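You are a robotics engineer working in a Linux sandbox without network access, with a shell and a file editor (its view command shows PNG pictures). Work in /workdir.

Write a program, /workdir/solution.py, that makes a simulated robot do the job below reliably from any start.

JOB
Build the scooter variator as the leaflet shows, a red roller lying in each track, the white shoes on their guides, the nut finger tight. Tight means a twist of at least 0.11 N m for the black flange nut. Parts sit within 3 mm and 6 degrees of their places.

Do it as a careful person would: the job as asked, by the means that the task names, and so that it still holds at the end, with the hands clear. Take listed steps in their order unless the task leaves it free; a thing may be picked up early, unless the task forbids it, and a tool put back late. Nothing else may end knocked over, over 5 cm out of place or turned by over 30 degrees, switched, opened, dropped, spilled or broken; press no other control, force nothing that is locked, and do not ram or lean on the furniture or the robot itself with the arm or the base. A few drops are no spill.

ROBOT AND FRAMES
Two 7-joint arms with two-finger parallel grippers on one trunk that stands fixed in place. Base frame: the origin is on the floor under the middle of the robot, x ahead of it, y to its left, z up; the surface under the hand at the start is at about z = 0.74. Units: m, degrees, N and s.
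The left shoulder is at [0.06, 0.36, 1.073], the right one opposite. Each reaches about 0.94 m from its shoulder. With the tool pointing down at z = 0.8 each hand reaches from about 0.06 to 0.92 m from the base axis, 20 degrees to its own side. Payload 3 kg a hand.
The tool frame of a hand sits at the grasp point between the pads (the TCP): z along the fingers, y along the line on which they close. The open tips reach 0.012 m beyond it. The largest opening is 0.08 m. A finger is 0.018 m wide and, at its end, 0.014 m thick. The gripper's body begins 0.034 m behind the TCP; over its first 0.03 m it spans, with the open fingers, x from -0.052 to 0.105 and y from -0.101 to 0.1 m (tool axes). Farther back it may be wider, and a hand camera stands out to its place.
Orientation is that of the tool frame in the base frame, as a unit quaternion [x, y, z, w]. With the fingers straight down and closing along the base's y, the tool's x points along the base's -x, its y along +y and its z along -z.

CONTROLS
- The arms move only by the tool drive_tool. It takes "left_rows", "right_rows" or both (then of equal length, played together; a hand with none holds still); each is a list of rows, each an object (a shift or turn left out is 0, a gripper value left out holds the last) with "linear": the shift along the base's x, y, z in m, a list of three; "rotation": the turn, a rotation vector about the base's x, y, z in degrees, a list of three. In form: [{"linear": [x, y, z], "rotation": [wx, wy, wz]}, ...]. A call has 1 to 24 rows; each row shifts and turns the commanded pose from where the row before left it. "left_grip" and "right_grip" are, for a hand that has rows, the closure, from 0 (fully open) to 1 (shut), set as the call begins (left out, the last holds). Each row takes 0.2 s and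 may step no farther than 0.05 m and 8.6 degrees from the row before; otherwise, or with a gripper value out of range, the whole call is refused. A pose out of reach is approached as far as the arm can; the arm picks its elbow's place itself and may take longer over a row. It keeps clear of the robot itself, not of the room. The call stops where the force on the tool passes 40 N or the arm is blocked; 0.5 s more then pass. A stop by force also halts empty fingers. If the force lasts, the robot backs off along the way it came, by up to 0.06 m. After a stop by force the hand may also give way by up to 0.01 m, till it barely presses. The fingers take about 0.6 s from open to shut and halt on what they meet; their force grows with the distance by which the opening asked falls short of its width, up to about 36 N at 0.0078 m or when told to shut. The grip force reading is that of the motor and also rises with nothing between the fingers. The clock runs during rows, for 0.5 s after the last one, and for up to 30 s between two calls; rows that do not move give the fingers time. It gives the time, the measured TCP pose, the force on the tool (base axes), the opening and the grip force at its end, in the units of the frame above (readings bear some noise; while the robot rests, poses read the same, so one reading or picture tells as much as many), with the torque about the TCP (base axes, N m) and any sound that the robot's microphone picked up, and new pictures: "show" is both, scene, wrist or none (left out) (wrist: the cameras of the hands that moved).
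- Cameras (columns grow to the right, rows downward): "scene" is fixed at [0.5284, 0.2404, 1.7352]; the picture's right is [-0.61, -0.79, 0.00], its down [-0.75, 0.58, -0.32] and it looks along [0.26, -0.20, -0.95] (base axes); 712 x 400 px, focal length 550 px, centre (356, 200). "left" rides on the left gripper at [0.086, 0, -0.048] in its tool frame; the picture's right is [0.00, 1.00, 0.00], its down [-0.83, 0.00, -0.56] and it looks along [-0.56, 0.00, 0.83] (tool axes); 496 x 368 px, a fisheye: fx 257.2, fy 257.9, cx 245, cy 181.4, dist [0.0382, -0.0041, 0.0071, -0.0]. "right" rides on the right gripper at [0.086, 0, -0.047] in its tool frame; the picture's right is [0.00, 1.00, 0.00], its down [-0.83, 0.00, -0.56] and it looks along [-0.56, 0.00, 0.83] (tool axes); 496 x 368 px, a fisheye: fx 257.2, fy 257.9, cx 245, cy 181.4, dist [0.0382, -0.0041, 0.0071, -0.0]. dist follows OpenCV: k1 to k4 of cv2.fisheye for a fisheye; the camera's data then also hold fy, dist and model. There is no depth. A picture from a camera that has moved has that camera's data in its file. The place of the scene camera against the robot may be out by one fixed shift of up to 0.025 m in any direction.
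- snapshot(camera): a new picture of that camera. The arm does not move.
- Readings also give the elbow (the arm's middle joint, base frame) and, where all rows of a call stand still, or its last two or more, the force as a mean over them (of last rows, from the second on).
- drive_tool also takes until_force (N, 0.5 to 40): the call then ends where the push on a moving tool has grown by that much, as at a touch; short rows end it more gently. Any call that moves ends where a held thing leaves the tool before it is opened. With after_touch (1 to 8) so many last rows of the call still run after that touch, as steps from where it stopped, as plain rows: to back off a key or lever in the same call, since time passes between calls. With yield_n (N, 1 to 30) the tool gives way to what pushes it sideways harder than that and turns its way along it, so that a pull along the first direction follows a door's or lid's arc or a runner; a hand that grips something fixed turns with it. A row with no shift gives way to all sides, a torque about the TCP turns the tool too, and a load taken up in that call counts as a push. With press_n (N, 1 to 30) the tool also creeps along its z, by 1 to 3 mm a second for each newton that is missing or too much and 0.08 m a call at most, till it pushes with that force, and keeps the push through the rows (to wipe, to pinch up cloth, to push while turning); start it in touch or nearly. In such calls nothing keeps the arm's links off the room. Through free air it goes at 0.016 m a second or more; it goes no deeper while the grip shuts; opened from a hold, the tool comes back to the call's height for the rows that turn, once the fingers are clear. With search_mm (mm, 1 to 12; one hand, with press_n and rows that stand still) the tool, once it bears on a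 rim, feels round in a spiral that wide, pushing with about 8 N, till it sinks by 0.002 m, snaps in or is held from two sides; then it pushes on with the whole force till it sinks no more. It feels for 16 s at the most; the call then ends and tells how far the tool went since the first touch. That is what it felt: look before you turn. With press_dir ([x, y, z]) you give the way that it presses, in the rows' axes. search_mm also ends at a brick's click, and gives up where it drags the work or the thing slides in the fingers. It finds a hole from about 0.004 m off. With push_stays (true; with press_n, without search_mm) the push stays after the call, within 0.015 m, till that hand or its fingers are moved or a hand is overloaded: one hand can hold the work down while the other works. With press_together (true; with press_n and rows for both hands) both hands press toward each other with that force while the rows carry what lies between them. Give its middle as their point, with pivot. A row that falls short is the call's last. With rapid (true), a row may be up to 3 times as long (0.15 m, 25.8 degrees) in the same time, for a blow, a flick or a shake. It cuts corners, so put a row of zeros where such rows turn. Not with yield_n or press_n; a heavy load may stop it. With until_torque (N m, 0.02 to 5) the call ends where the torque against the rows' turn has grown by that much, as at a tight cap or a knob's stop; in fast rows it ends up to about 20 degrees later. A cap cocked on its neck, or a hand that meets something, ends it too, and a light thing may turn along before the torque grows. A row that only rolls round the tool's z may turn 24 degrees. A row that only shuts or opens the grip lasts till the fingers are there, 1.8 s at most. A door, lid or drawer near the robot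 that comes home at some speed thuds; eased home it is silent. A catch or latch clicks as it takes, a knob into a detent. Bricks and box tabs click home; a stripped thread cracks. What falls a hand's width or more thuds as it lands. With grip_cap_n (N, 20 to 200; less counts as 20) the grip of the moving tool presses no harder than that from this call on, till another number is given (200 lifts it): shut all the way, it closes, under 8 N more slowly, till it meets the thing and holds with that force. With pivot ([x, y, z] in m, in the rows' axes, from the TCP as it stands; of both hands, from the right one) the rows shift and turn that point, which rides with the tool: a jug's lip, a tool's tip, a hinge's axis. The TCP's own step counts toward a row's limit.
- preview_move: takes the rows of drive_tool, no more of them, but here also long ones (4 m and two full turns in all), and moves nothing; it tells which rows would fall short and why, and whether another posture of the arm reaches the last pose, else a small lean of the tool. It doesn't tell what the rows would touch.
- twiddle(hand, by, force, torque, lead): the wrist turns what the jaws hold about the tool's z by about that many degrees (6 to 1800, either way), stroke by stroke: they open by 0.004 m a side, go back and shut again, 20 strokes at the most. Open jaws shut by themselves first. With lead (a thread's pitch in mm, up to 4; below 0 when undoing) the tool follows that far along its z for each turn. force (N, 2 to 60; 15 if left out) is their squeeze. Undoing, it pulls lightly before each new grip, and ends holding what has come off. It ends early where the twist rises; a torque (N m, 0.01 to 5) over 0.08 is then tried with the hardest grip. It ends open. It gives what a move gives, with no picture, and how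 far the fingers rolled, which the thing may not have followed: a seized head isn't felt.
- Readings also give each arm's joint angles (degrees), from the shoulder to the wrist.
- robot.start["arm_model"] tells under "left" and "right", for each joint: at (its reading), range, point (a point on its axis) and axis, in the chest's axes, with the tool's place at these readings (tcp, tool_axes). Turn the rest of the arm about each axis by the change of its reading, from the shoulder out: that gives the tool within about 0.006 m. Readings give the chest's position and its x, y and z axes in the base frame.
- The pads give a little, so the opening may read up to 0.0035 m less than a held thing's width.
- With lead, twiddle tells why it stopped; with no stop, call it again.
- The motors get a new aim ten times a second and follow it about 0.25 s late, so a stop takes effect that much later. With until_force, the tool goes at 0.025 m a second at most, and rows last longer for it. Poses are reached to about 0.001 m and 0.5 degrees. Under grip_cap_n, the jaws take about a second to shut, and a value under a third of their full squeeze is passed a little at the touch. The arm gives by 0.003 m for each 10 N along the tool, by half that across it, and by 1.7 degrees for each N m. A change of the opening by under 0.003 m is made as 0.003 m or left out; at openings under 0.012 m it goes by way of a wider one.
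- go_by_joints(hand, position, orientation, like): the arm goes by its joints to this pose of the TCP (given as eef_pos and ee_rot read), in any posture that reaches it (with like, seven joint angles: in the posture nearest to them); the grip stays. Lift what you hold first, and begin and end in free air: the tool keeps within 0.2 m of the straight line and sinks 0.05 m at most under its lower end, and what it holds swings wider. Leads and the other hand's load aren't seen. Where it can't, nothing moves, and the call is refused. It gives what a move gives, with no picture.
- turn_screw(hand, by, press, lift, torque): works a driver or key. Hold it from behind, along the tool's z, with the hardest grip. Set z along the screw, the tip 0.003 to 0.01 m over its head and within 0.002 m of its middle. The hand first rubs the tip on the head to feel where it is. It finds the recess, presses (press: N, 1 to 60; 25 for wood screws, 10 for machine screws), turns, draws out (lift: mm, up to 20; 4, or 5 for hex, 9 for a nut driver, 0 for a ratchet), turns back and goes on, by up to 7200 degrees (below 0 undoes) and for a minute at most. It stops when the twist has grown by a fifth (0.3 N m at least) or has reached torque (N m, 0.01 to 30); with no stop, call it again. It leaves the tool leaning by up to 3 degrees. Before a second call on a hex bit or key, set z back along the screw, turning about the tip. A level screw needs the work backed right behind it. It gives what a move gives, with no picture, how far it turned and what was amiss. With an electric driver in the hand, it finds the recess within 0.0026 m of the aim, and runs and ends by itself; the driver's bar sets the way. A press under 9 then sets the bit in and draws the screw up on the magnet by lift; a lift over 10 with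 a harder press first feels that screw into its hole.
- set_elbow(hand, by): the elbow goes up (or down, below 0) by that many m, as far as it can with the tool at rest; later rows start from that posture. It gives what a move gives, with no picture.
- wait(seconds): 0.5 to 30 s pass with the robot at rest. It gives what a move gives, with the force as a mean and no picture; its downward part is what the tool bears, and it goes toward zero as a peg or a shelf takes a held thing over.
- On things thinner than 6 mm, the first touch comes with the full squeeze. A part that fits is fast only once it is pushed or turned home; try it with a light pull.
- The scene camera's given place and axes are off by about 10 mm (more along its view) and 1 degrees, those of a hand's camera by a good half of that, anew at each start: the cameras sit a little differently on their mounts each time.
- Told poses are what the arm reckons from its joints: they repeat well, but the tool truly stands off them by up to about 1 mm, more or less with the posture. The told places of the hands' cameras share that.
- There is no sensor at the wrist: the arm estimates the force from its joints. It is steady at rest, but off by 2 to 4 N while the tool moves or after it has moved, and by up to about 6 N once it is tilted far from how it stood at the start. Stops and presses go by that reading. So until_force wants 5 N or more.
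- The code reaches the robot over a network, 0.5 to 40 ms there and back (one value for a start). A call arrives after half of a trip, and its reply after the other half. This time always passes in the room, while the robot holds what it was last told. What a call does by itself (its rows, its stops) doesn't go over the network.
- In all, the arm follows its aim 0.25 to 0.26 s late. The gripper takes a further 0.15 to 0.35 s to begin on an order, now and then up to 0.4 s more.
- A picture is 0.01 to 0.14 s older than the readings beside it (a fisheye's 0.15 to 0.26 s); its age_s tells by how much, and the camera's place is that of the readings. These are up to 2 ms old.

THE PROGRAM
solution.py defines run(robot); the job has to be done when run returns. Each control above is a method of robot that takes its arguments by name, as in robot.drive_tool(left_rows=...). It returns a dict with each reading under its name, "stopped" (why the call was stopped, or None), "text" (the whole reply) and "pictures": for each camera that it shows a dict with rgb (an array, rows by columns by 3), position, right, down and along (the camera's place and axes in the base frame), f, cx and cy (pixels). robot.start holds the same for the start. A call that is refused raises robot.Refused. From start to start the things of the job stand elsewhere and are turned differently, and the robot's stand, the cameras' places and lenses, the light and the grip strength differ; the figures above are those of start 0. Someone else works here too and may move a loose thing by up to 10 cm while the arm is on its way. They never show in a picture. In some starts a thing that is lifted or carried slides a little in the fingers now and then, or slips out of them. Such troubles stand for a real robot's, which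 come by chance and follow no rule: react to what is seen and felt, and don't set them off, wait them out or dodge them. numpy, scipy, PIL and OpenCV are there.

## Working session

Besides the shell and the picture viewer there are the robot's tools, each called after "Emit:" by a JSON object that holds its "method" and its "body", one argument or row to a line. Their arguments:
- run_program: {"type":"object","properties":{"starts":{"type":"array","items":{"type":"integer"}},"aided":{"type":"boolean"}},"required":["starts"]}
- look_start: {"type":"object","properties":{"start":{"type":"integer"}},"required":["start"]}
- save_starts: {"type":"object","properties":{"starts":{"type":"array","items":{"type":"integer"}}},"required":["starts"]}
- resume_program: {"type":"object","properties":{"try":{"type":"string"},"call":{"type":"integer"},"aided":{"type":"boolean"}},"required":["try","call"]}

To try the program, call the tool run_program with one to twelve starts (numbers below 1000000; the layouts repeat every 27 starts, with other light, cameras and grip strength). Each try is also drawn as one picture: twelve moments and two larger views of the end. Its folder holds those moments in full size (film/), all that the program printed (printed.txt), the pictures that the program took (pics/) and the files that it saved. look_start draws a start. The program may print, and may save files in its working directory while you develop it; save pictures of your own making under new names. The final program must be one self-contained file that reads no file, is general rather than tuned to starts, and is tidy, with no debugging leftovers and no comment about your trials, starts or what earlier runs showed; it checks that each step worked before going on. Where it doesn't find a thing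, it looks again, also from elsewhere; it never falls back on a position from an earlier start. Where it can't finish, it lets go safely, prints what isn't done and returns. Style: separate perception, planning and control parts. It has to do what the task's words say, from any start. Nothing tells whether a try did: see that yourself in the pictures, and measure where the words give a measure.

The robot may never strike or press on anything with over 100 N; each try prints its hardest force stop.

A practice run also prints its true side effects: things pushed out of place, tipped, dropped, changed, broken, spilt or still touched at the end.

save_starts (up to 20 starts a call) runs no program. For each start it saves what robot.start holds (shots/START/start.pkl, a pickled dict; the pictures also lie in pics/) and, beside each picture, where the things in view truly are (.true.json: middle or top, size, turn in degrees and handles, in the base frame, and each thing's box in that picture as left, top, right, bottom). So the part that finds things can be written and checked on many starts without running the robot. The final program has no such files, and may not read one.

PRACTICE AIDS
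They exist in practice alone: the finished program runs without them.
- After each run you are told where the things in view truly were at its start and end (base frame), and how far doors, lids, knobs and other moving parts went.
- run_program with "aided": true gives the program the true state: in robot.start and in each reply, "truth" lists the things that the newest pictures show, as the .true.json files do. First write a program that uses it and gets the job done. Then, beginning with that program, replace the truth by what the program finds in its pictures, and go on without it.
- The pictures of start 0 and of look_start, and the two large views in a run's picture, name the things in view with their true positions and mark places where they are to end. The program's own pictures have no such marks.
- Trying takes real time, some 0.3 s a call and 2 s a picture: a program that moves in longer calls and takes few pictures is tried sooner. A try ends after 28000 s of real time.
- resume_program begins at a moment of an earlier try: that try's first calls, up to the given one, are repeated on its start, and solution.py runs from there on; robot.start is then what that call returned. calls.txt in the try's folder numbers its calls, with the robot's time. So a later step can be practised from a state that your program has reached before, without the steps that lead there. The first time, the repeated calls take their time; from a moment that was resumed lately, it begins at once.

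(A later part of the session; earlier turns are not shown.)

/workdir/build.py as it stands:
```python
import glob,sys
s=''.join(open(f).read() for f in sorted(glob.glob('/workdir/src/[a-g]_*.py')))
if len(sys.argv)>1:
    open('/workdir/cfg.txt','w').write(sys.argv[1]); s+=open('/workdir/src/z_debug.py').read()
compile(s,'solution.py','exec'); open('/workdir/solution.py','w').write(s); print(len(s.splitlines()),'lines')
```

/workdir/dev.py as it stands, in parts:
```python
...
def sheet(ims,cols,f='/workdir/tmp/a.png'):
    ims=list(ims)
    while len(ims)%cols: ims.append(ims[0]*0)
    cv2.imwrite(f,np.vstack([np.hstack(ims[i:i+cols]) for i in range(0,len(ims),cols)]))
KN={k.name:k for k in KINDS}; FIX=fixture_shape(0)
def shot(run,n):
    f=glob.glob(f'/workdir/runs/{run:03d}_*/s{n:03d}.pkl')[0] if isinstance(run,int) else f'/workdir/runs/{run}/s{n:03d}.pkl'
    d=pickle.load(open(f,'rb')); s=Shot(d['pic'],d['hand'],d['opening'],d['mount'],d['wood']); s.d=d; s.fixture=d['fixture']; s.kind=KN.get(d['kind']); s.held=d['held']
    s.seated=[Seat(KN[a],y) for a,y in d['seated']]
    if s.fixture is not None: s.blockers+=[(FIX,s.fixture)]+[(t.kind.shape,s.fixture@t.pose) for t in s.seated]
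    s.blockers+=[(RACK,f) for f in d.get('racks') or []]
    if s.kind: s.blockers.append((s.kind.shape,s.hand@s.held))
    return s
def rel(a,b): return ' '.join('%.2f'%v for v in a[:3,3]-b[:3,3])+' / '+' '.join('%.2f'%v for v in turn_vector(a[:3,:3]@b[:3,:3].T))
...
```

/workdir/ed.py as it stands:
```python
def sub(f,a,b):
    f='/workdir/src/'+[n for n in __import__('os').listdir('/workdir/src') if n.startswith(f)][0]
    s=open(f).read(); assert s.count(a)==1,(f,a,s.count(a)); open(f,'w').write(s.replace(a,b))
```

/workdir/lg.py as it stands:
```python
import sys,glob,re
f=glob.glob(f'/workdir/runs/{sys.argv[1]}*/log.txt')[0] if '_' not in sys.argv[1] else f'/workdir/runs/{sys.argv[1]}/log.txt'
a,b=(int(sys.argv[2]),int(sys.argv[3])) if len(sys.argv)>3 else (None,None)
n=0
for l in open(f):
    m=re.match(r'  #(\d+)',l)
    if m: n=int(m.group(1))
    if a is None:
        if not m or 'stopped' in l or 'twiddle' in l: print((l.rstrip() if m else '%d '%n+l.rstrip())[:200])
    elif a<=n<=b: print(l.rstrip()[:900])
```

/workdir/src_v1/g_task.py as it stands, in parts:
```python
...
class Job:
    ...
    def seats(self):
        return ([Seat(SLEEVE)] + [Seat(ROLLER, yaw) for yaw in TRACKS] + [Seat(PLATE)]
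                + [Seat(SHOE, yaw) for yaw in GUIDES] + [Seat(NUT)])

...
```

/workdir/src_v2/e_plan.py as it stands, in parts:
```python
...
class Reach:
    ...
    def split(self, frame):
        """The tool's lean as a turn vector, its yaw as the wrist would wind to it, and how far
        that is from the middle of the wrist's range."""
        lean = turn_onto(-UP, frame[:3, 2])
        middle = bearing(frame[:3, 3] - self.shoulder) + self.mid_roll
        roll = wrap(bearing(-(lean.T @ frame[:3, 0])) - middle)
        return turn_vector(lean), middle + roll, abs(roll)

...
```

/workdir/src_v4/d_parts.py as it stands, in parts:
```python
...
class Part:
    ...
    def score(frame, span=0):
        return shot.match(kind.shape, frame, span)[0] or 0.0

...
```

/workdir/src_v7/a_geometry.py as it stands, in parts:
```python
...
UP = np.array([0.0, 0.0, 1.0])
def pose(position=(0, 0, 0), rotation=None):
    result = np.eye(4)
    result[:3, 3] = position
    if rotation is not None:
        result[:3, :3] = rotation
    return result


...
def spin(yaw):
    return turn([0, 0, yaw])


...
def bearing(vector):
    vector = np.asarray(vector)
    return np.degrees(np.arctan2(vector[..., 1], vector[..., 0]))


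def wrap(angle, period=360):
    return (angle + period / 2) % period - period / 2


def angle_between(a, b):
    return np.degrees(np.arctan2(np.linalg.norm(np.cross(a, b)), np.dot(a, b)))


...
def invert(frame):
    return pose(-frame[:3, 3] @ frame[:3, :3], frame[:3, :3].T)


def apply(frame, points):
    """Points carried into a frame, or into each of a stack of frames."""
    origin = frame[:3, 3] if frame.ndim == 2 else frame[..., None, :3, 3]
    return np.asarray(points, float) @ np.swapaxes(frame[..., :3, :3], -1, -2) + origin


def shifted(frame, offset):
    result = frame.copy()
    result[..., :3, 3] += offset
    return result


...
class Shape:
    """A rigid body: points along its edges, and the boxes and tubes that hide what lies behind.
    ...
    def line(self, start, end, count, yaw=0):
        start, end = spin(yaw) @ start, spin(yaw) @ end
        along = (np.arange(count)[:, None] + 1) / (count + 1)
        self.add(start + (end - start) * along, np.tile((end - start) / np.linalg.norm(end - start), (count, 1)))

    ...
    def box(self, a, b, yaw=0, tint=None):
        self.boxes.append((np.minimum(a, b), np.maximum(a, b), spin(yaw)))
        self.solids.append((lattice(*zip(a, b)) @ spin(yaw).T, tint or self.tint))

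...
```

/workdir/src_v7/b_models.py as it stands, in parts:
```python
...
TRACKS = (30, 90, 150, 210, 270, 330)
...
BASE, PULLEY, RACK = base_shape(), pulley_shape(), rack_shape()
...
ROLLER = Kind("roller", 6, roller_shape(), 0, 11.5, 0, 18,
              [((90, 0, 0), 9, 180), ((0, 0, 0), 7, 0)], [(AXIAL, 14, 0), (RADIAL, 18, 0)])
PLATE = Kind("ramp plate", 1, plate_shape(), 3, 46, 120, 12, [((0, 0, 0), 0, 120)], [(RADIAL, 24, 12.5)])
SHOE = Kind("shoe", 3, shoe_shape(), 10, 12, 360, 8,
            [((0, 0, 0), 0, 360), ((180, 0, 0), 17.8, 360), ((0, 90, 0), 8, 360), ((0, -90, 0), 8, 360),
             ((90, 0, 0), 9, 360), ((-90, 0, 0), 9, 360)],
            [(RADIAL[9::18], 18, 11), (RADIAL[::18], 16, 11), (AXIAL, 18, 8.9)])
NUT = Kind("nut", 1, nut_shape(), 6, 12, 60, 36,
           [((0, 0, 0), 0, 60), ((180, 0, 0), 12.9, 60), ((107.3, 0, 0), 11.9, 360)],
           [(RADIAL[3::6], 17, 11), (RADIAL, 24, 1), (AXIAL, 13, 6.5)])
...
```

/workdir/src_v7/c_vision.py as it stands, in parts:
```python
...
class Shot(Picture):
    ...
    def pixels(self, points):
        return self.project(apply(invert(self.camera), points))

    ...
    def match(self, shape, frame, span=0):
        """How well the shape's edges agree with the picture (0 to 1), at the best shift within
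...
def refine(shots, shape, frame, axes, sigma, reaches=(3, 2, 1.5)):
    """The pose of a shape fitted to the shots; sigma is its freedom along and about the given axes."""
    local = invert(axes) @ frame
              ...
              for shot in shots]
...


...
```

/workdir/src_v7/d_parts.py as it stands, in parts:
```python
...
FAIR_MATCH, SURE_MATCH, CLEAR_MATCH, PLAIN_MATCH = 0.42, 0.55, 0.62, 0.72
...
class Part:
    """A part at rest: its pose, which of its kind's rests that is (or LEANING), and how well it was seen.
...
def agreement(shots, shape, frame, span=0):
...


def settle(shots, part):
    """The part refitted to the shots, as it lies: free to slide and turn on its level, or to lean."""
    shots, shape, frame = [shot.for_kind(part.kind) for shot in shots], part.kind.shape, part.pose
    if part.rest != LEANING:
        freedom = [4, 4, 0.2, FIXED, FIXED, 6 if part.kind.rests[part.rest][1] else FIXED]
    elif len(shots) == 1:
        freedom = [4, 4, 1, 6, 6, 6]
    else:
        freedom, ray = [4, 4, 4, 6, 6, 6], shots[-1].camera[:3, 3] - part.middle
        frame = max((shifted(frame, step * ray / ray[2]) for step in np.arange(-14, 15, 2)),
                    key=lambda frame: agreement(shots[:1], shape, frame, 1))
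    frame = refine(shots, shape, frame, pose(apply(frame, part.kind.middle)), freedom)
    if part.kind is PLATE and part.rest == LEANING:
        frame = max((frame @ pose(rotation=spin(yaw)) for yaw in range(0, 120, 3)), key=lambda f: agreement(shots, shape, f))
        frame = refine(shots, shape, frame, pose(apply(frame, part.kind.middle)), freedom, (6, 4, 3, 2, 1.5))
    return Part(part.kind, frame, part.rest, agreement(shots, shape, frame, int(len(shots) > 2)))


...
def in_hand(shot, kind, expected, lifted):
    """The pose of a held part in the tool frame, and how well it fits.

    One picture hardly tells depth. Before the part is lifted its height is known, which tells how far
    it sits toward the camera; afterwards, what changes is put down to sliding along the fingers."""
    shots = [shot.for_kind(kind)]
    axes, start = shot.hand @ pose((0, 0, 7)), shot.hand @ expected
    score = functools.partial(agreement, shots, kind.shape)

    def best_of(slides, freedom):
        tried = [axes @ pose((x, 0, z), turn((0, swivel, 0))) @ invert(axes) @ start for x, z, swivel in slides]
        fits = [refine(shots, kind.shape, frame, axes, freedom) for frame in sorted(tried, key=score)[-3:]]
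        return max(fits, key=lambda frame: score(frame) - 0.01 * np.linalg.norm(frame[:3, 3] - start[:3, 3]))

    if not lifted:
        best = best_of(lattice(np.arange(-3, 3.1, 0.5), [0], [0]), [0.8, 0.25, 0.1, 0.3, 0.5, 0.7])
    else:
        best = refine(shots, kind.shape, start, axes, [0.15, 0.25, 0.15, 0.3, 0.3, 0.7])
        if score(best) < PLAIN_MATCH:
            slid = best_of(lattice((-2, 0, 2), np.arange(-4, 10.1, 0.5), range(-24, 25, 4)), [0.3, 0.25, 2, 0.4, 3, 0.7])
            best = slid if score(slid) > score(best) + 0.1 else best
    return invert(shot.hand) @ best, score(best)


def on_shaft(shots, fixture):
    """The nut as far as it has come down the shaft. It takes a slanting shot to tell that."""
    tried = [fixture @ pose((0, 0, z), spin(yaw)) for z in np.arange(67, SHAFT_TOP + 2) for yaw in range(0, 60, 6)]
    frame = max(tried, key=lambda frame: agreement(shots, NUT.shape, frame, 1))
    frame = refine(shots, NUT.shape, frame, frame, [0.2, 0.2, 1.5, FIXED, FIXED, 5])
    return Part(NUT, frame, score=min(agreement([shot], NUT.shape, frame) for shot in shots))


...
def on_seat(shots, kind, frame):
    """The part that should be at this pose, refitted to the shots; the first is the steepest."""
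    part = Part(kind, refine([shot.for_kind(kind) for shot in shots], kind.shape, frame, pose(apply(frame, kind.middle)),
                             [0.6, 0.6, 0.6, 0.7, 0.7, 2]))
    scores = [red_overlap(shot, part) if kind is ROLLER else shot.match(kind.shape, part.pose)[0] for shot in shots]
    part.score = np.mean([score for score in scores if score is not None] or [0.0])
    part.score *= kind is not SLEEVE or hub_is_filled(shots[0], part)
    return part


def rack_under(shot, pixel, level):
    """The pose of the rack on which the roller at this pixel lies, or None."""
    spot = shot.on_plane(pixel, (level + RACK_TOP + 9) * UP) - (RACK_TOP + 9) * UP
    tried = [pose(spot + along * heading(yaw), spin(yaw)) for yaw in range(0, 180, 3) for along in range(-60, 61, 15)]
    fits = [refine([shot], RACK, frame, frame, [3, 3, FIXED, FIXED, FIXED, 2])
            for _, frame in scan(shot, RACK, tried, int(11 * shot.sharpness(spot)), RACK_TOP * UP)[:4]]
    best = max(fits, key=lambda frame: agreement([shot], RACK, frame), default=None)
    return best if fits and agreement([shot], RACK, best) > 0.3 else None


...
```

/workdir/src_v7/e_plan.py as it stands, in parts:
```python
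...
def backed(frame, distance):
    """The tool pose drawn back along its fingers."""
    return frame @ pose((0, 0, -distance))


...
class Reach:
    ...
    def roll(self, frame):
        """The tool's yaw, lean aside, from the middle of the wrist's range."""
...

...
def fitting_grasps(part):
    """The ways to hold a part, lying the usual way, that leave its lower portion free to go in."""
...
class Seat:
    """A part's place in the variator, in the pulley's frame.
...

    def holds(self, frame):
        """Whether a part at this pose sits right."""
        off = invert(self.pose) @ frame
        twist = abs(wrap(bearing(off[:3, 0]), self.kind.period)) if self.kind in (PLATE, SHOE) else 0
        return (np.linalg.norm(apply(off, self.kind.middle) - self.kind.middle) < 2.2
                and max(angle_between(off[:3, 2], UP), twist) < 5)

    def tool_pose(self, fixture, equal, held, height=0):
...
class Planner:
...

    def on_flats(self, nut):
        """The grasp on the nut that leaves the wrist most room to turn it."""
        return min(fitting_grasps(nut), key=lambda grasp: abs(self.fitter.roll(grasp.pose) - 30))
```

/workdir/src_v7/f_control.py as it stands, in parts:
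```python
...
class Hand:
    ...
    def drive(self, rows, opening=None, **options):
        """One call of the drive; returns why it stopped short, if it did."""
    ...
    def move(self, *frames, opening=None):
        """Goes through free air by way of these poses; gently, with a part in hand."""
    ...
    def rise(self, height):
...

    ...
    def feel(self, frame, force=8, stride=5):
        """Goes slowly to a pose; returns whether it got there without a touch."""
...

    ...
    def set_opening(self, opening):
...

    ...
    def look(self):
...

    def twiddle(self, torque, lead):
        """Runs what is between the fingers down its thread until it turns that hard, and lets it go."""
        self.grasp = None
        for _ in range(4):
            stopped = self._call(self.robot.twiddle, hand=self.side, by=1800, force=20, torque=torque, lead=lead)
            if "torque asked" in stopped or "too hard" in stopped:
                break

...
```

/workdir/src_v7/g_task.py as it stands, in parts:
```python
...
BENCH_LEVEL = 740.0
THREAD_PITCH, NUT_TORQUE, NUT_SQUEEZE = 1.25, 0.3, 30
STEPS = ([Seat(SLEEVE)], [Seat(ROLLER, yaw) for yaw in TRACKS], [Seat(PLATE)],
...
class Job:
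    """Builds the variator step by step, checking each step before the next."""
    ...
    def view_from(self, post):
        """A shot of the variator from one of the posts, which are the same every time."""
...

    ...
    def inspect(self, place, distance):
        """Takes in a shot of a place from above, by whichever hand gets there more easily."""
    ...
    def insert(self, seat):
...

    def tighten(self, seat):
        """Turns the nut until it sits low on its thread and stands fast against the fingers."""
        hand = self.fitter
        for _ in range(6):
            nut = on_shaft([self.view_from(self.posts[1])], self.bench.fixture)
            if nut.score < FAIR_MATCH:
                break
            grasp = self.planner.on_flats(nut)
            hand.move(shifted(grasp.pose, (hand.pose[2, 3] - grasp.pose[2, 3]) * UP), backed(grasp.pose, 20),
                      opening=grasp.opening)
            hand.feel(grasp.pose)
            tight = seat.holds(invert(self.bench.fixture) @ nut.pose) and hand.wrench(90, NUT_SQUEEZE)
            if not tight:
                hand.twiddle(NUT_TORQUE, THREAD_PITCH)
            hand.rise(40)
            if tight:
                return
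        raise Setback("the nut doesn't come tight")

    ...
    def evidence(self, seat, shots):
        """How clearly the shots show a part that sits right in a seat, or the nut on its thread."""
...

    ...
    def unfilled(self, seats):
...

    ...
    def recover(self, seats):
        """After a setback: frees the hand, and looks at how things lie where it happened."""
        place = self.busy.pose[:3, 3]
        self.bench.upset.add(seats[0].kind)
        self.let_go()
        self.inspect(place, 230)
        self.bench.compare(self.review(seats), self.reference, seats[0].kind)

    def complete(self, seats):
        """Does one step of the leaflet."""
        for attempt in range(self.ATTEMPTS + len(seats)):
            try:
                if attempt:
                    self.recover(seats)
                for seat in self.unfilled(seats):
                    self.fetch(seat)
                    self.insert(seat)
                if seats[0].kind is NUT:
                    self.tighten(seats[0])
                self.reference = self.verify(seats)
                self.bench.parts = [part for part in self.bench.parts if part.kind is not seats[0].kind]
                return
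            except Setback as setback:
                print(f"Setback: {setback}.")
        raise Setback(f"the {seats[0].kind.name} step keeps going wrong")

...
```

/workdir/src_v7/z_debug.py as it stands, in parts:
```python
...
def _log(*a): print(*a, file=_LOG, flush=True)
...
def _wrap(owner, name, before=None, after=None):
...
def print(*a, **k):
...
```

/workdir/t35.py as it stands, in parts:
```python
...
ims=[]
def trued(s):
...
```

View /workdir/tmp/a.png

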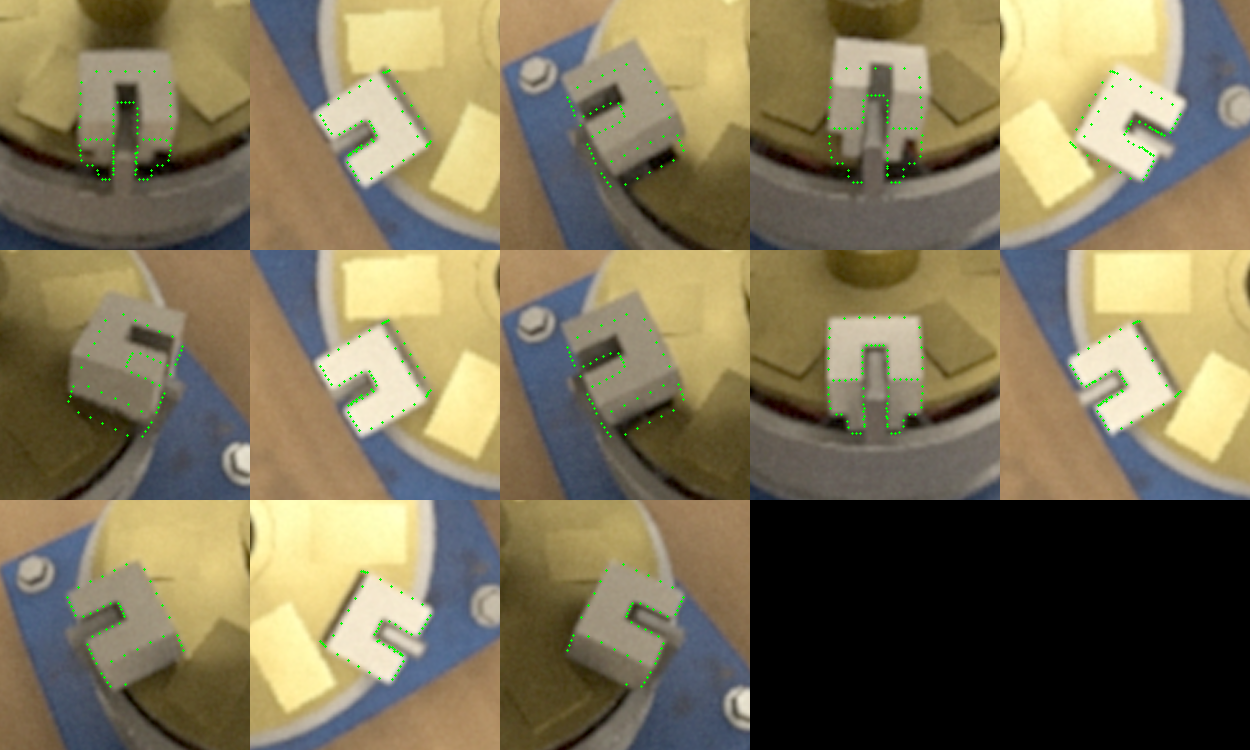

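```bash
cd /workdir && cat ed.py && cat > /tmp/e.py <<'E'
import sys; sys.path.insert(0,'/workdir')
from ed import sub
sub('d','''def settle(shots, part):''','''def best_match(shots, shape, frames, span=0):
    return max(frames, key=lambda frame: agreement(shots, shape, frame, span))


def spun(frame, yaws):
    return [frame @ pose(rotation=spin(yaw)) for yaw in yaws]


def settle(shots, part):''')
sub('d','''        frame = max((shifted(frame, step * ray / ray[2]) for step in np.arange(-14, 15, 2)),
                    key=lambda frame: agreement(shots[:1], shape, frame, 1))
''','''        frame = best_match(shots[:1], shape, [shifted(frame, step * ray / ray[2]) for step in range(-14, 15, 2)], 1)
''')
sub('d','''        frame = max((frame @ pose(rotation=spin(yaw)) for yaw in range(0, 120, 3)), key=lambda f: agreement(shots, shape, f))
''','''        frame = best_match(shots, shape, spun(frame, range(0, 120, 3)))
''')
sub('d','''            best = slid if score(slid) > score(best) + 0.1 else best
''','''            best = slid if score(slid) > score(best) + 0.1 else best
    if kind is PLATE:
        best = best_match(shots, kind.shape, spun(best, range(-12, 13)))
        best = refine(shots, kind.shape, best, axes, [0.15, 0.25, 0.15, 0.3, 0.3, 1])
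''')
sub('d','''    frame = max(tried, key=lambda frame: agreement(shots, NUT.shape, frame, 1))
''','''    frame = best_match(shots, NUT.shape, tried, 1)
''')
sub('d','''    """The part that should be at this pose, refitted to the shots; the first is the steepest."""
''','''    """The part that should be at this pose, or has stuck on its way there, refitted to the shots;
    the first is the steepest."""
    if kind is not ROLLER:
        tried = spun(frame, range(-6, 7) if kind is PLATE else [0])
        frame = best_match(shots, kind.shape, [shifted(frame, rise * UP) for frame in tried for rise in range(13)])
''')
sub('d','''    best = max(fits, key=lambda frame: agreement([shot], RACK, frame), default=None)
    return best if fits and agreement([shot], RACK, best) > 0.3 else None''','''    fits = [frame for frame in fits if agreement([shot], RACK, frame) > 0.3]
    return best_match([shot], RACK, fits) if fits else None''')
sub('e','''    def holds(self, frame):
        """Whether a part at this pose sits right."""
        off = invert(self.pose) @ frame
        twist = abs(wrap(bearing(off[:3, 0]), self.kind.period)) if self.kind in (PLATE, SHOE) else 0
        return (np.linalg.norm(apply(off, self.kind.middle) - self.kind.middle) < 2.2
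                and max(angle_between(off[:3, 2], UP), twist) < 5)
''','''    def twist(self, frame):
        """How far a part at this pose is turned against the guides."""
        return wrap(bearing(frame[:3, 0]) - self.yaw, self.kind.period) if self.kind in (PLATE, SHOE) else 0

    def holds(self, frame):
        """Whether a part at this pose sits right."""
        off = invert(self.pose) @ frame
        return (np.linalg.norm(apply(off, self.kind.middle) - self.kind.middle) < 2.2
                and angle_between(off[:3, 2], UP) < 5 and abs(self.twist(frame)) < 5.9)
''')
sub('e','''    def on_flats(self, nut):
        """The grasp on the nut that leaves the wrist most room to turn it."""
        return min(fitting_grasps(nut), key=lambda grasp: abs(self.fitter.roll(grasp.pose) - 30))''','''    def turning(self, part):
        """The upright grasp on a part on the shaft that leaves the wrist most room to turn it."""
        return min(fitting_grasps(part), key=lambda grasp: (abs(grasp.tilt), abs(self.fitter.roll(grasp.pose) - 30)))''')
sub('g','''    def tighten(self, seat):''','''    def straddle(self, part):
        """Brings the open fingers down on either side of a part on the shaft; returns whether they got there."""
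        hand, grasp = self.fitter, self.planner.turning(part)
        hand.move(shifted(grasp.pose, (hand.pose[2, 3] - grasp.pose[2, 3]) * UP), backed(grasp.pose, 22), opening=grasp.opening)
        return hand.feel(grasp.pose)

    def square_plate(self):
        """Turns the ramp plate until its notches are centred on the guides, as the shoes need."""
        hand, fixture, seat = self.fitter, self.bench.fixture, Seat(PLATE)
        for _ in range(4):
            plate = on_seat([self.view_from(post) for post in self.posts], PLATE, fixture @ seat.pose)
            twist = seat.twist(invert(fixture) @ plate.pose)
            if plate.score < SURE_MATCH or abs(twist) < PLATE_PLAY:
                return
            if self.straddle(plate):
                hand.turn_by(-twist)
            hand.rise(45)

    def tighten(self, seat):''')
sub('g','''            grasp = self.planner.on_flats(nut)
            hand.move(shifted(grasp.pose, (hand.pose[2, 3] - grasp.pose[2, 3]) * UP), backed(grasp.pose, 20),
                      opening=grasp.opening)
            hand.feel(grasp.pose)
''','''            self.straddle(nut)
''')
sub('g','''THREAD_PITCH, NUT_TORQUE''','''PLATE_PLAY = 0.7
THREAD_PITCH, NUT_TORQUE''')
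sub('g','''        self.inspect(place, 230)
''','''        self.inspect(place, 230)
        if seats[0].kind is SHOE and self.unfilled(seats) == seats:
            self.square_plate()
''')
sub('g','''                if seats[0].kind is NUT:
                    self.tighten(seats[0])
''','''                if seats[0].kind is PLATE:
                    self.square_plate()
                if seats[0].kind is NUT:
                    self.tighten(seats[0])
''')
sub('f','''    def twiddle(self, torque, lead):''','''    def turn_by(self, angle):
        """Grips what stands between the open fingers, turns it a little and lets it go."""
        opening = self.opening
        self.set_opening(0)
        self.drive([self.STILL] * 2 + [{"rotation": [0, 0, angle / 4]}] * 4 + [self.STILL] * 2)
        self.set_opening(opening)

    def twiddle(self, torque, lead):''')
E
python /tmp/e.py; python t35.py; cat > t36.py <<'E'
# on_seat on all logged post / draw-back shots
from dev import *
import sys,re
res={}
for f in sorted(sum([glob.glob(f'runs/{r}_*/log.txt') for r in sys.argv[1:]],[])):
    run=f.split('/')[1]; shots=[]
    for l in open(f):
        m=re.match(r'  #(\d+).*show=wrist',l)
        if m: shots.append(int(m.group(1)))
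        if l.startswith(' evidence'):
            w=l.split(); kind=KN[' '.join(w[1:-3])]; yaw,n,old=int(w[-3]),int(w[-2]),float(w[-1])
            if kind in (NUT,ROLLER): continue
            try: ss=[shot(run,k) for k in shots[-n:]]
            except Exception: continue
            for s in ss:
                fx=refine([s],FIX,s.fixture,s.fixture@pose((0,0,50)),[1,1,0.7,0.15,0.15,0.3]); s.hand=s.fixture@invert(fx)@s.hand
            seat=Seat(kind,yaw); fr=ss[0].fixture@seat.pose; p=on_seat(ss,kind,fr); loc=invert(ss[0].fixture)@p.pose
            new=p.score*seat.holds(loc)
            res.setdefault((kind.name,n),[]).append((old,new,p.pose[2,3]-fr[2,3],seat.twist(loc)))
            if (old>0.42)!=(new>0.42): print(run,shots[-n:],kind.name,yaw,old,'%.2f'%new,rel(p.pose,fr))
for k,v in res.items():
    v=np.array(v); g=v[v[:,1]>0.42]; print(k,len(v),len(g),'score',g[:,1].min(),'z',g[:,2].min(),g[:,2].max(),'twist',g[:,3].min(),g[:,3].max(), 'rest', v[v[:,1]<=0.42,1].max(initial=0))
E
python t36.py 025 032 033 037
```

```text
def sub(f,a,b):
    f='/workdir/src/'+[n for n in __import__('os').listdir('/workdir/src') if n.startswith(f)][0]
    s=open(f).read(); assert s.count(a)==1,(f,a,s.count(a)); open(f,'w').write(s.replace(a,b))
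(403,) 0 0.28 0.33 7.77 / -0.11 0.17 0.42 0.74 False [0.29 0.31 0.3  0.28 0.25 0.26 0.45 0.6  0.7  0.7  0.7  0.69 0.66 0.54]
(405, 407) 0 -0.82 0.10 5.08 / -0.14 -0.18 3.04 0.83 False [0.57 0.55 0.55 0.59 0.67 0.76 0.8  0.79 0.76 0.68 0.59 0.51 0.47 0.44]
(475,) 120 -0.35 -0.15 8.94 / 0.06 -0.11 0.36 0.60 False [0.29 0.33 0.32 0.29 0.29 0.26 0.24 0.32 0.41 0.5  0.56 0.58 0.56 0.52]
(477, 479) 120 0.22 -0.56 0.03 / 0.17 0.03 0.58 0.36 True [0.4  0.42 0.42 0.37 0.34 0.28 0.26 0.22 0.21 0.25 0.24 0.23 0.2  0.17]
(477, 479) 0 -0.48 1.01 3.62 / -0.11 -0.21 0.99 0.77 False [0.55 0.58 0.64 0.72 0.79 0.83 0.82 0.78 0.73 0.63 0.55 0.5  0.47 0.49]
(506,) 120 -0.20 0.35 -0.08 / -0.10 0.16 -0.07 0.77 True [0.74 0.81 0.79 0.78 0.66 0.42 0.25 0.29 0.3  0.3  0.28 0.26 0.24 0.2 ]
(555, 557) 0 -0.06 0.31 -0.77 / 0.02 -0.06 0.06 0.80 True [0.82 0.84 0.82 0.78 0.66 0.56 0.5  0.47 0.46 0.49 0.45 0.44 0.39 0.36]
(555, 557) 120 0.56 -0.14 -0.63 / 0.11 0.03 -0.25 0.81 True [0.82 0.82 0.81 0.77 0.65 0.54 0.45 0.44 0.45 0.46 0.39 0.36 0.32 0.3 ]
('sleeve', 1) 13 12 score 0.45687124133110046 z -0.6099260532002972 -0.3731379503485641 twist 0.0 0.0 rest 0.37937018275260925
('sleeve', 2) 20 16 score 0.6557402312755585 z -0.2068225564853492 0.13302711032361003 twist 0.0 0.0 rest 0.0
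('ramp plate', 1) 10 10 score 0.7123048305511475 z -0.8860707338641305 -0.3861476696996533 twist -0.3152744315267597 0.49148297135162267 rest 0.0
('ramp plate', 2) 19 10 score 0.7543183267116547 z -1.036297518429933 -0.8206590794241038 twist -0.23553465551644592 0.49206951684395506 rest 0.1636604443192482
('shoe', 1) 30 30 score 0.6103560328483582 z -0.8706150555083241 0.8672621228686239 twist -0.9274554541709676 0.9646274395593082 rest 0.0
('shoe', 2) 51 34 score 0.7084883153438568 z -1.1172199584103737 0.7015676587554935 twist -0.624304922618137 0.6052613513742244 rest 0.21150660514831543
```

```bash
cd /workdir && cat runs/02[5-9]*/log.txt runs/03*/log.txt 2>/dev/null | grep '^ evidence' | python -c "
import sys,numpy as np,collections
d=collections.defaultdict(list)
for l in sys.stdin:
    w=l.split(); d[(w[1],w[-2])].append(float(w[-1]))
for k,v in sorted(d.items()):
    print(k,np.histogram(v,np.arange(-0.1,1.11,0.1))[0], sorted(x for x in v if 0.3<x<0.62))
"
```

```text
('nut', '1') [0 0 0 0 0 0 0 0 4 6 0 0] []
('nut', '2') [0 0 0 2 2 0 0 5 5 0 0 0] [0.36, 0.37]
('ramp', '1') [ 0  0  0  0  0  0  0  0 12  2  0  0] []
('ramp', '2') [0 0 4 3 5 0 0 0 6 8 0 0] [0.31, 0.32, 0.33, 0.34, 0.34]
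('roller', '1') [ 0 20  0  0  0  0  0  0  0  1 82  1] []
('roller', '2') [  1 107   0   0   0   0   0   0  24 137  45   0] []
('shoe', '1') [ 0  0  0  0  0  0  0  6  6 18  4  0] []
('shoe', '2') [ 5 11 12  5  0  0  0  0  9 33  0  0] []
('sleeve', '1') [0 0 0 0 2 2 8 8 0 0 0 0] [0.36, 0.39, 0.45, 0.45, 0.51, 0.54, 0.57, 0.58, 0.59, 0.59, 0.59, 0.6, 0.61]
('sleeve', '2') [ 0 28  0  0  0  0  0  1 21  4  0  0] []
```

```bash
cd /workdir && cat > /tmp/e.py <<'E'
import sys; sys.path.insert(0,'/workdir')
from ed import sub
sub('g','''        filled = [seat for seat in seats
                  if self.evidence(seat, shots) > (FAIR_MATCH if seat in self.bench.seated else SURE_MATCH)]
''','''        filled = [seat for seat in seats if self.evidence(seat, shots) > SEAT_MATCH]
''')
sub('d','''FAIR_MATCH, SURE_MATCH, CLEAR_MATCH, PLAIN_MATCH = 0.42, 0.55, 0.62, 0.72''','''FAIR_MATCH, SEAT_MATCH, SURE_MATCH, CLEAR_MATCH, PLAIN_MATCH = 0.42, 0.5, 0.55, 0.62, 0.72''')
sub('z','''_wrap(Job, 'evidence',''','''_wrap(Hand, 'turn_by', before=lambda hand, a: _log(' turn by %.2f' % a))
_wrap(Job, 'evidence',''')
E
python /tmp/e.py; cat > hook7.py <<'E'
def hook(job):
    old = Job.lower
    def lower(self, seat, equal, fixture):
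        if seat.kind is PLATE: equal = equal @ pose(rotation=spin(_CFG['twist']))
        return old(self, seat, equal, fixture)
    Job.lower = lower
E
python build.py "{'cp':'runs/037_start39/cp200.pkl','upto':4,'hook':'hook7.py','twist':3.5}"
```

```text
2313 lines
```

Emit:
{"method": "resume_program", "body": {
  "try": "037_start39",
  "call": 200,
  "aided": true
}}

```text
start 39: the program ran to its end; ended at 710 s after 187 calls; force stops 0; side effects: none; picture: runs/038_start39/film.png
truly, at the start (base frame, m): pulley sleeve middle [0.703, -0.114, 0.761], turned -114.0 degrees; ramp plate middle [0.893, -0.172, 0.747], turned -75.0 degrees; red roller weight middle [0.755, 0.38, 0.757], turned -90.0 degrees; red roller weight middle [0.757, 0.33, 0.757], turned -90.0 degrees; red roller weight middle [0.755, 0.28, 0.757], turned -90.0 degrees; red roller weight middle [0.855, 0.38, 0.757], turned -90.0 degrees; red roller weight middle [0.855, 0.33, 0.757], turned -90.0 degrees; red roller weight middle [0.855, 0.28, 0.757], turned -90.0 degrees; white guide shoe middle [0.768, -0.071, 0.749], turned 7.0 degrees; white guide shoe middle [0.705, -0.174, 0.749], turned 18.0 degrees; white guide shoe middle [0.845, -0.288, 0.749], turned -13.0 degrees; black flange nut middle [0.806, -0.177, 0.746], turned -85.0 degrees
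truly, at the end (base frame, m): ramp plate middle [0.785, 0.06, 0.801], turned 30.0 degrees; red roller weight middle [0.763, 0.074, 0.778], turned 150.0 degrees; white guide shoe middle [0.825, 0.06, 0.799], turned 0.0 degrees; white guide shoe middle [0.765, 0.026, 0.799], turned -119.0 degrees; white guide shoe middle [0.765, 0.094, 0.799], turned 120.0 degrees; black flange nut middle [0.806, -0.177, 0.746], turned -85.0 degrees; black damper rubber middle [0.685, -0.492, 0.754], turned -90.0 degrees; black damper rubber middle [0.685, -0.577, 0.754], turned -90.0 degrees; black damper rubber middle [0.81, -0.492, 0.754], turned -90.0 degrees; black damper rubber middle [0.81, -0.577, 0.754], turned -90.0 degrees
#386 The variator is built and its nut is tight.
```

```bash
cd /workdir && python lg.py 038_start39 232 275 | cut -c1-170
```

```text
  #232 l 2 | 786.6 59.6 843.8 F 0.4 -0.6 0.4 w23.7
  #233 l 4 til_force=7 | 785.6 59.2 829.5 F 0.5 -0.1 0.0 w23.7
  #234 l 1 show=wrist | 785.6 59.2 829.4 F 0.4 -0.1 0.0 w23.7
 in hand -0.0 -0.0 0.0 / 0.0 -0.0 -0.0 0.76 true 0.2 0.1 4.9 yaw 34
 fixture 0.5 0.5 -0.0 / -0.1 -0.0 0.0 0.75
  #235 l 2 | 786.2 59.7 827.2 F -0.3 0.2 -0.4 w23.7
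  #236 l 5 til_force=7 | 786.1 59.3 812.4 F -0.7 1.3 2.0 w23.7 stopped in row 5 (left hand): the force on the tool changed by as much as was asked; the c
  #237 l 3 left_grip=0.63 | 786.1 59.2 812.3 F -0.2 0.3 3.1 w29.8
  #238 l 3 | 786.4 59.2 857.5 F -0.3 0.3 0.4 w29.8
  #239 l 3 left_grip=0.38 | 786.4 59.2 857.5 F -0.2 0.4 0.4 w49.6
  #240 l 1 show=wrist | 786.4 59.2 857.5 F -0.2 0.6 0.2 w49.6
 fixture 0.6 0.3 -0.0 / -0.1 -0.0 0.0 0.75
 evidence ramp plate 0 1 0.77
  #241 l 23 left_grip=0.0 | 760.3 16.7 862.8 F -0.6 -0.8 1.4 w79.7
  #242 l 1 show=wrist | 760.3 16.7 862.8 F -0.6 -0.9 1.5 w79.7
 fixture 0.1 0.0 0.1 / 0.0 -0.0 0.0 0.78
  #243 l 6 left_grip=0.0 | 778.3 47.1 863.4 F -2.0 -0.1 1.6 w79.7
  #244 l 1 show=wrist | 778.3 47.0 863.4 F -1.9 -0.2 1.5 w79.7
 fixture 0.0 -0.5 0.1 / 0.1 0.0 0.0 0.67
  #245 l 13 left_grip=0.55 | 784.6 58.1 832.5 F 0.0 -0.3 1.5 w35.8
  #246 l 6 til_force=8 | 784.8 58.5 811.7 F -1.7 0.9 2.6 w35.8
 turn by -3.44
  #247 l 3 left_grip=1.0 | 785.0 59.2 811.9 F 1.1 2.6 3.2 w23.0
  #248 l 8 | 784.9 59.2 811.9 F -0.1 1.8 1.1 w23.0
  #249 l 3 left_grip=0.55 | 784.8 58.8 812.1 F 0.0 0.0 1.2 w36.2
  #250 l 3 | 785.5 59.1 857.2 F 0.3 0.0 0.7 w36.2
  #251 l 17 left_grip=0.0 | 760.6 17.2 861.9 F -0.4 -1.1 1.4 w80.0
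  #252 l 1 show=wrist | 760.6 17.2 862.0 F -0.4 -1.2 1.4 w80.0
 fixture 0.0 0.1 -0.0 / 0.0 -0.0 -0.0 0.77
  #253 l 6 left_grip=0.0 | 777.8 47.5 863.1 F 0.0 0.2 0.3 w80.0
  #254 l 1 show=wrist | 777.7 47.6 864.2 F -0.3 0.3 0.2 w80.0
 fixture -0.2 -0.4 0.1 / 0.0 0.0 -0.0 0.65
  #255 l 13 left_grip=0.55 | 785.4 59.0 832.4 F -0.9 -0.2 1.7 w36.2
  #256 l 6 til_force=8 | 785.2 58.4 812.1 F 0.2 0.3 1.8 w36.2
 turn by -1.75
  #257 l 3 left_grip=1.0 | 785.3 58.9 811.6 F 1.3 2.6 1.2 w23.0
  #258 l 8 | 785.2 59.0 811.6 F 0.9 3.5 1.5 w23.0
  #259 l 3 left_grip=0.55 | 784.4 58.3 811.5 F -0.7 -0.5 0.0 w36.2
  #260 l 3 | 785.0 57.8 857.0 F -0.4 0.6 1.0 w36.2
  #261 l 17 left_grip=0.0 | 760.3 18.8 862.8 F -0.3 -1.1 0.8 w80.0
  #262 l 1 show=wrist | 760.3 18.7 862.8 F -0.4 -1.1 0.8 w80.0
 fixture 0.4 0.2 0.1 / 0.0 0.0 0.0 0.76
  #263 l 6 left_grip=0.0 | 777.8 46.9 863.4 F -0.1 0.5 1.1 w80.0
  #264 l 1 show=wrist | 777.8 47.0 863.4 F -0.1 0.6 1.2 w80.0
 fixture 0.2 -0.2 0.2 / 0.1 0.0 0.0 0.66
  #265 l 13 left_grip=0.55 | 784.0 57.9 833.4 F 0.0 0.4 1.3 w35.8
  #266 l 6 til_force=8 | 785.2 58.7 811.2 F -0.4 0.0 1.5 w35.8
 turn by -1.83
  #267 l 3 left_grip=1.0 | 785.3 58.9 811.3 F 0.5 0.8 1.0 w23.0
  #268 l 8 | 785.3 58.9 811.3 F 0.0 2.1 1.7 w23.0
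  #269 l 3 left_grip=0.55 | 785.3 58.8 811.4 F -0.4 1.6 1.8 w36.2
  #270 l 3 | 784.7 58.4 855.8 F -1.7 -0.2 0.3 w36.2
  #271 l 17 left_grip=0.0 | 760.7 16.8 863.3 F -1.3 -0.6 2.3 w80.0
  #272 l 1 show=wrist | 760.8 17.0 863.4 F -1.3 -0.8 2.4 w80.0
 fixture 0.1 0.1 0.2 / 0.1 0.0 0.1 0.75
  #273 l 6 left_grip=0.0 | 777.7 47.8 863.5 F -0.8 -0.7 2.3 w80.0
  #274 l 1 show=wrist | 777.6 47.8 863.3 F -0.9 -0.8 2.0 w80.0
 fixture -0.2 -0.1 0.0 / 0.1 0.0 0.0 0.66
  #275 l 6 left_grip=0.0 | 760.4 17.0 862.5 F -0.1 -0.8 1.8 w80.0
```

```bash
cd /workdir && cat > /tmp/e.py <<'E'
import sys; sys.path.insert(0,'/workdir')
from ed import sub
sub('f','''        """Grips what stands between the open fingers, turns it a little and lets it go."""
        opening = self.opening
        self.set_opening(0)
        self.drive([self.STILL] * 2 + [{"rotation": [0, 0, angle / 4]}] * 4 + [self.STILL] * 2)
        self.set_opening(opening)
''','''        self.drive([{"rotation": [0, 0, angle / 3]}] * 3 + [self.STILL] * 2)
''')
sub('g','''        hand, fixture, seat = self.fitter, self.bench.fixture, Seat(PLATE)
        for _ in range(4):
            plate = on_seat([self.view_from(post) for post in self.posts], PLATE, fixture @ seat.pose)
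            twist = seat.twist(invert(fixture) @ plate.pose)
            if plate.score < SURE_MATCH or abs(twist) < PLATE_PLAY:
                return
            if self.straddle(plate):
                hand.turn_by(-twist)
            hand.rise(45)
''','''        hand, fixture, seat = self.fitter, self.bench.fixture, Seat(PLATE)

        def twist(shots):
            plate = on_seat(shots, PLATE, fixture @ seat.pose)
            return seat.twist(invert(fixture) @ plate.pose) if plate.score > SEAT_MATCH else 0

        for _ in range(4):
            if abs(twist([self.view_from(post) for post in self.posts])) < PLATE_PLAY:
                return
            if self.straddle(Part(PLATE, fixture @ seat.pose)):
                hand.set_opening(0)
                for _ in range(4):
                    hand.turn_by(-twist([self.trued(self.look(hand))]))
                hand.set_opening(hand.opening + 12)
            hand.rise(45)
''')
sub('z','''_wrap(Hand, 'turn_by', before=lambda hand, a: _log(' turn by %.2f' % a))''','''_wrap(Hand, 'turn_by', before=lambda hand, a: _log(' turn by %.2f from %.2f' % (a, bearing(hand.pose[:3, 0]))), after=lambda r, hand, a: _log(' to %.2f' % bearing(hand.pose[:3, 0])))
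_wrap(Seat, 'twist', after=lambda r, seat, f: seat.kind is PLATE and _log(' twist %.2f' % r))''')
E
python /tmp/e.py; python build.py "{'cp':'runs/037_start39/cp200.pkl','upto':3,'hook':'hook7.py','twist':-4}"
```

```text
2316 lines
```

Emit:
{"method": "resume_program", "body": {
  "try": "037_start39",
  "call": 200,
  "aided": true
}}

```text
start 39: the program ran to its end; ended at 474 s after 67 calls; force stops 0; side effects: none; picture: runs/039_start39/film.png
truly, at the start (base frame, m): pulley sleeve middle [0.703, -0.114, 0.761], turned -114.0 degrees; ramp plate middle [0.893, -0.172, 0.747], turned -75.0 degrees; red roller weight middle [0.755, 0.38, 0.757], turned -90.0 degrees; red roller weight middle [0.757, 0.33, 0.757], turned -90.0 degrees; red roller weight middle [0.755, 0.28, 0.757], turned -90.0 degrees; red roller weight middle [0.855, 0.38, 0.757], turned -90.0 degrees; red roller weight middle [0.855, 0.33, 0.757], turned -90.0 degrees; red roller weight middle [0.855, 0.28, 0.757], turned -90.0 degrees; white guide shoe middle [0.768, -0.071, 0.749], turned 7.0 degrees; white guide shoe middle [0.705, -0.174, 0.749], turned 18.0 degrees; white guide shoe middle [0.845, -0.288, 0.749], turned -13.0 degrees; black flange nut middle [0.806, -0.177, 0.746], turned -85.0 degrees
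truly, at the end (base frame, m): ramp plate middle [0.785, 0.06, 0.801], turned 30.0 degrees; red roller weight middle [0.763, 0.074, 0.778], turned 150.0 degrees; white guide shoe middle [0.768, -0.071, 0.749], turned 7.0 degrees; white guide shoe middle [0.705, -0.174, 0.749], turned 18.0 degrees; white guide shoe middle [0.845, -0.288, 0.749], turned -13.0 degrees; black flange nut middle [0.806, -0.177, 0.746], turned -85.0 degrees; black damper rubber middle [0.685, -0.492, 0.754], turned -90.0 degrees; black damper rubber middle [0.685, -0.577, 0.754], turned -90.0 degrees; black damper rubber middle [0.81, -0.492, 0.754], turned -90.0 degrees; black damper rubber middle [0.81, -0.577, 0.754], turned -90.0 degrees
#266 The variator is built and its nut is tight.
```

```bash
cd /workdir && python lg.py 039_start39 240 300 | grep -v -e wrist -e fixture | cut -c1-150
```

```text
  #240 l 3 left_grip=0.38 | 785.7 59.4 858.3 F -0.2 1.1 0.6 w49.6
 twist -4.15
 evidence ramp plate 0 1 0.77
  #242 l 22 left_grip=0.0 | 760.8 17.6 863.5 F -2.2 -0.5 2.1 w79.7
  #244 l 6 left_grip=0.0 | 778.3 47.9 862.8 F 0.3 -0.5 1.6 w79.7
 twist -3.95
  #246 l 13 left_grip=0.55 | 784.7 58.8 834.6 F 0.6 0.8 2.6 w35.8
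  #247 l 6 til_force=8 | 784.7 59.0 812.0 F 0.6 -0.2 2.1 w35.8
  #248 l 3 left_grip=1.0 | 784.7 59.2 812.1 F 0.3 1.3 2.3 w23.4
 twist -4.36
 turn by 4.36 from 139.76
  #250 l 5 | 784.8 59.3 812.1 F 1.2 -0.2 2.9 w23.4
 to 144.47
 twist 0.02
 turn by -0.02 from 144.47
  #252 l 5 | 784.8 59.3 812.1 F 1.2 -0.4 2.9 w23.4
 to 144.47
 twist -3.93
 turn by 3.93 from 144.47
  #254 l 5 | 784.8 59.3 812.1 F 1.0 0.7 0.8 w23.4
 to 148.09
 twist 3.79
 turn by -3.79 from 148.09
  #256 l 5 | 784.8 59.3 812.1 F 0.4 1.2 2.2 w23.4
 to 144.83
  #257 l 3 left_grip=0.56 | 784.8 59.3 812.1 F 0.2 1.0 1.9 w35.5
  #258 l 3 | 784.3 59.3 856.8 F 0.2 -0.7 0.2 w35.5
  #259 l 17 left_grip=0.0 | 760.2 17.1 862.1 F 0.6 -1.2 2.6 w80.0
  #261 l 6 left_grip=0.0 | 777.9 47.5 864.0 F 0.3 -0.5 -0.2 w80.0
 twist 0.20
  #263 l 6 left_grip=0.0 | 760.5 17.1 862.4 F 0.1 -1.5 1.8 w80.0
  #265 l 6 left_grip=0.0 | 778.3 47.9 863.0 F -0.2 0.7 0.6 w80.0
 twist 0.04
 evidence ramp plate 0 2 0.78
!!! The variator is built and its nut is tight.
  #267 l 19 | 499.1 419.9 1002.3 F 1.3 -0.2 0.8 w80.0
end; real time 84 clock 474.2
```

```bash
cd /workdir && cat > t37.py <<'E'
from dev import *
S=[]
for run,n in (('039_start39',264),('039_start39',266),('039_start39',251),('039_start39',227),('037_start39',240),('037_start39',242)):
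    s=shot(run,n); s.blockers=[b for b in s.blockers if b[0] is not PLATE.shape]
    fr=s.hand@s.held if s.kind else s.fixture@Seat(PLATE).pose
    fr=refine([s],PLATE.shape,fr,fr,[1,1,1,0.5,0.5,0.5]); S.append((s,fr))
def tops():
    ims=[]
    for s,fr in S:
        t=np.arange(-48,48,0.25); P=np.stack([*np.meshgrid(t,t),np.full((len(t),)*2,3.)],-1)
        px=s.pixels(apply(fr,P)).astype(np.float32); im=cv2.remap(np.ascontiguousarray(s.rgb[:,:,::-1]),px[...,0],px[...,1],cv2.INTER_CUBIC); ims.append(im)
    sheet(ims,3)
tops()
def bump(r0,r1,w,h):
    sh=Shape()
    for yaw in TRACKS:
        for y in (-w,w): sh.line((r0,y,3),(r1,y,3+h),6,yaw)
        sh.line((r1,-w,3+h),(r1,w,3+h),5,yaw); sh.line((r0,-w,3),(r0,w,3),4,yaw)
    sh.box((0,0,0),(0.1,0.1,0.1)); return sh
x=[23,41,6.5,1]
for it in range(2):
  for k,rng in enumerate((np.arange(18,30,0.5),np.arange(37,44,0.25),np.arange(5,8.1,0.25),np.arange(0,3,0.25))):
    sc=[np.mean([agreement([s],bump(*[v if j==k else x[j] for j in range(4)]),fr) for s,fr in S]) for v in rng]; x[k]=rng[int(np.argmax(sc))]
  print(x,[round(agreement([s],bump(*x),fr),2) for s,fr in S])
E
python t37.py
```

```text
Traceback (most recent call last):
  File "/workdir/t37.py", line 4, in <module>
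    s=shot(run,n); s.blockers=[b for b in s.blockers if b[0] is not PLATE.shape]
  File "/workdir/dev.py", line 22, in shot
    d=pickle.load(open(f,'rb')); s=Shot(d['pic'],d['hand'],d['opening'],d['mount'],d['wood']); s.d=d; s.fixture=d['fixture']; s.kind=KN.get(d['kind']); s.held=d['held']
                  ~~~~^^^^^^^^
FileNotFoundError: [Errno 2] No such file or directory: '/workdir/runs/039_start39/s227.pkl'
```

View /workdir/tmp/a.png

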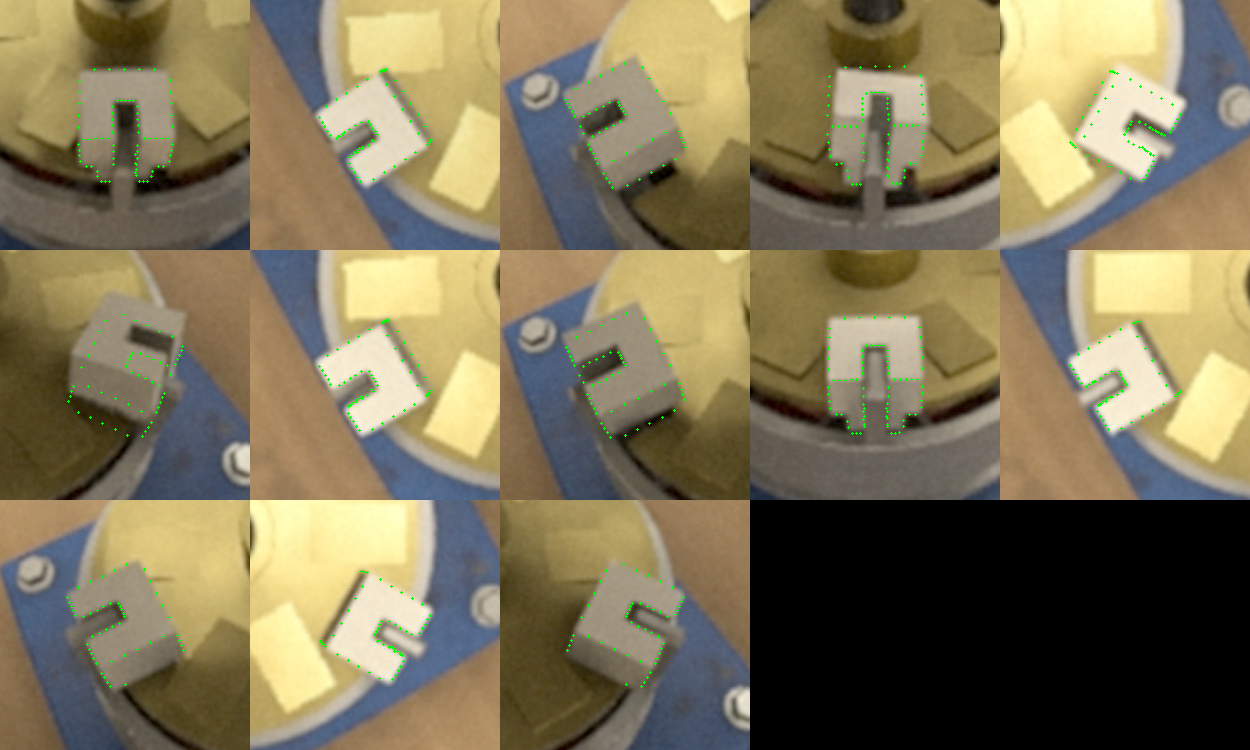

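```bash
cd /workdir && sed -i "s/('039_start39',227)/('037_start39',226)/" t37.py && python t37.py
```

```text
[np.float64(21.0), np.float64(42.5), np.float64(6.5), np.float64(2.75)] [np.float64(0.78), np.float64(0.6), np.float64(0.35), np.float64(0.32), np.float64(0.78), np.float64(0.55)]
[np.float64(21.0), np.float64(42.0), np.float64(6.5), np.float64(2.75)] [np.float64(0.78), np.float64(0.58), np.float64(0.38), np.float64(0.32), np.float64(0.78), np.float64(0.54)]
```

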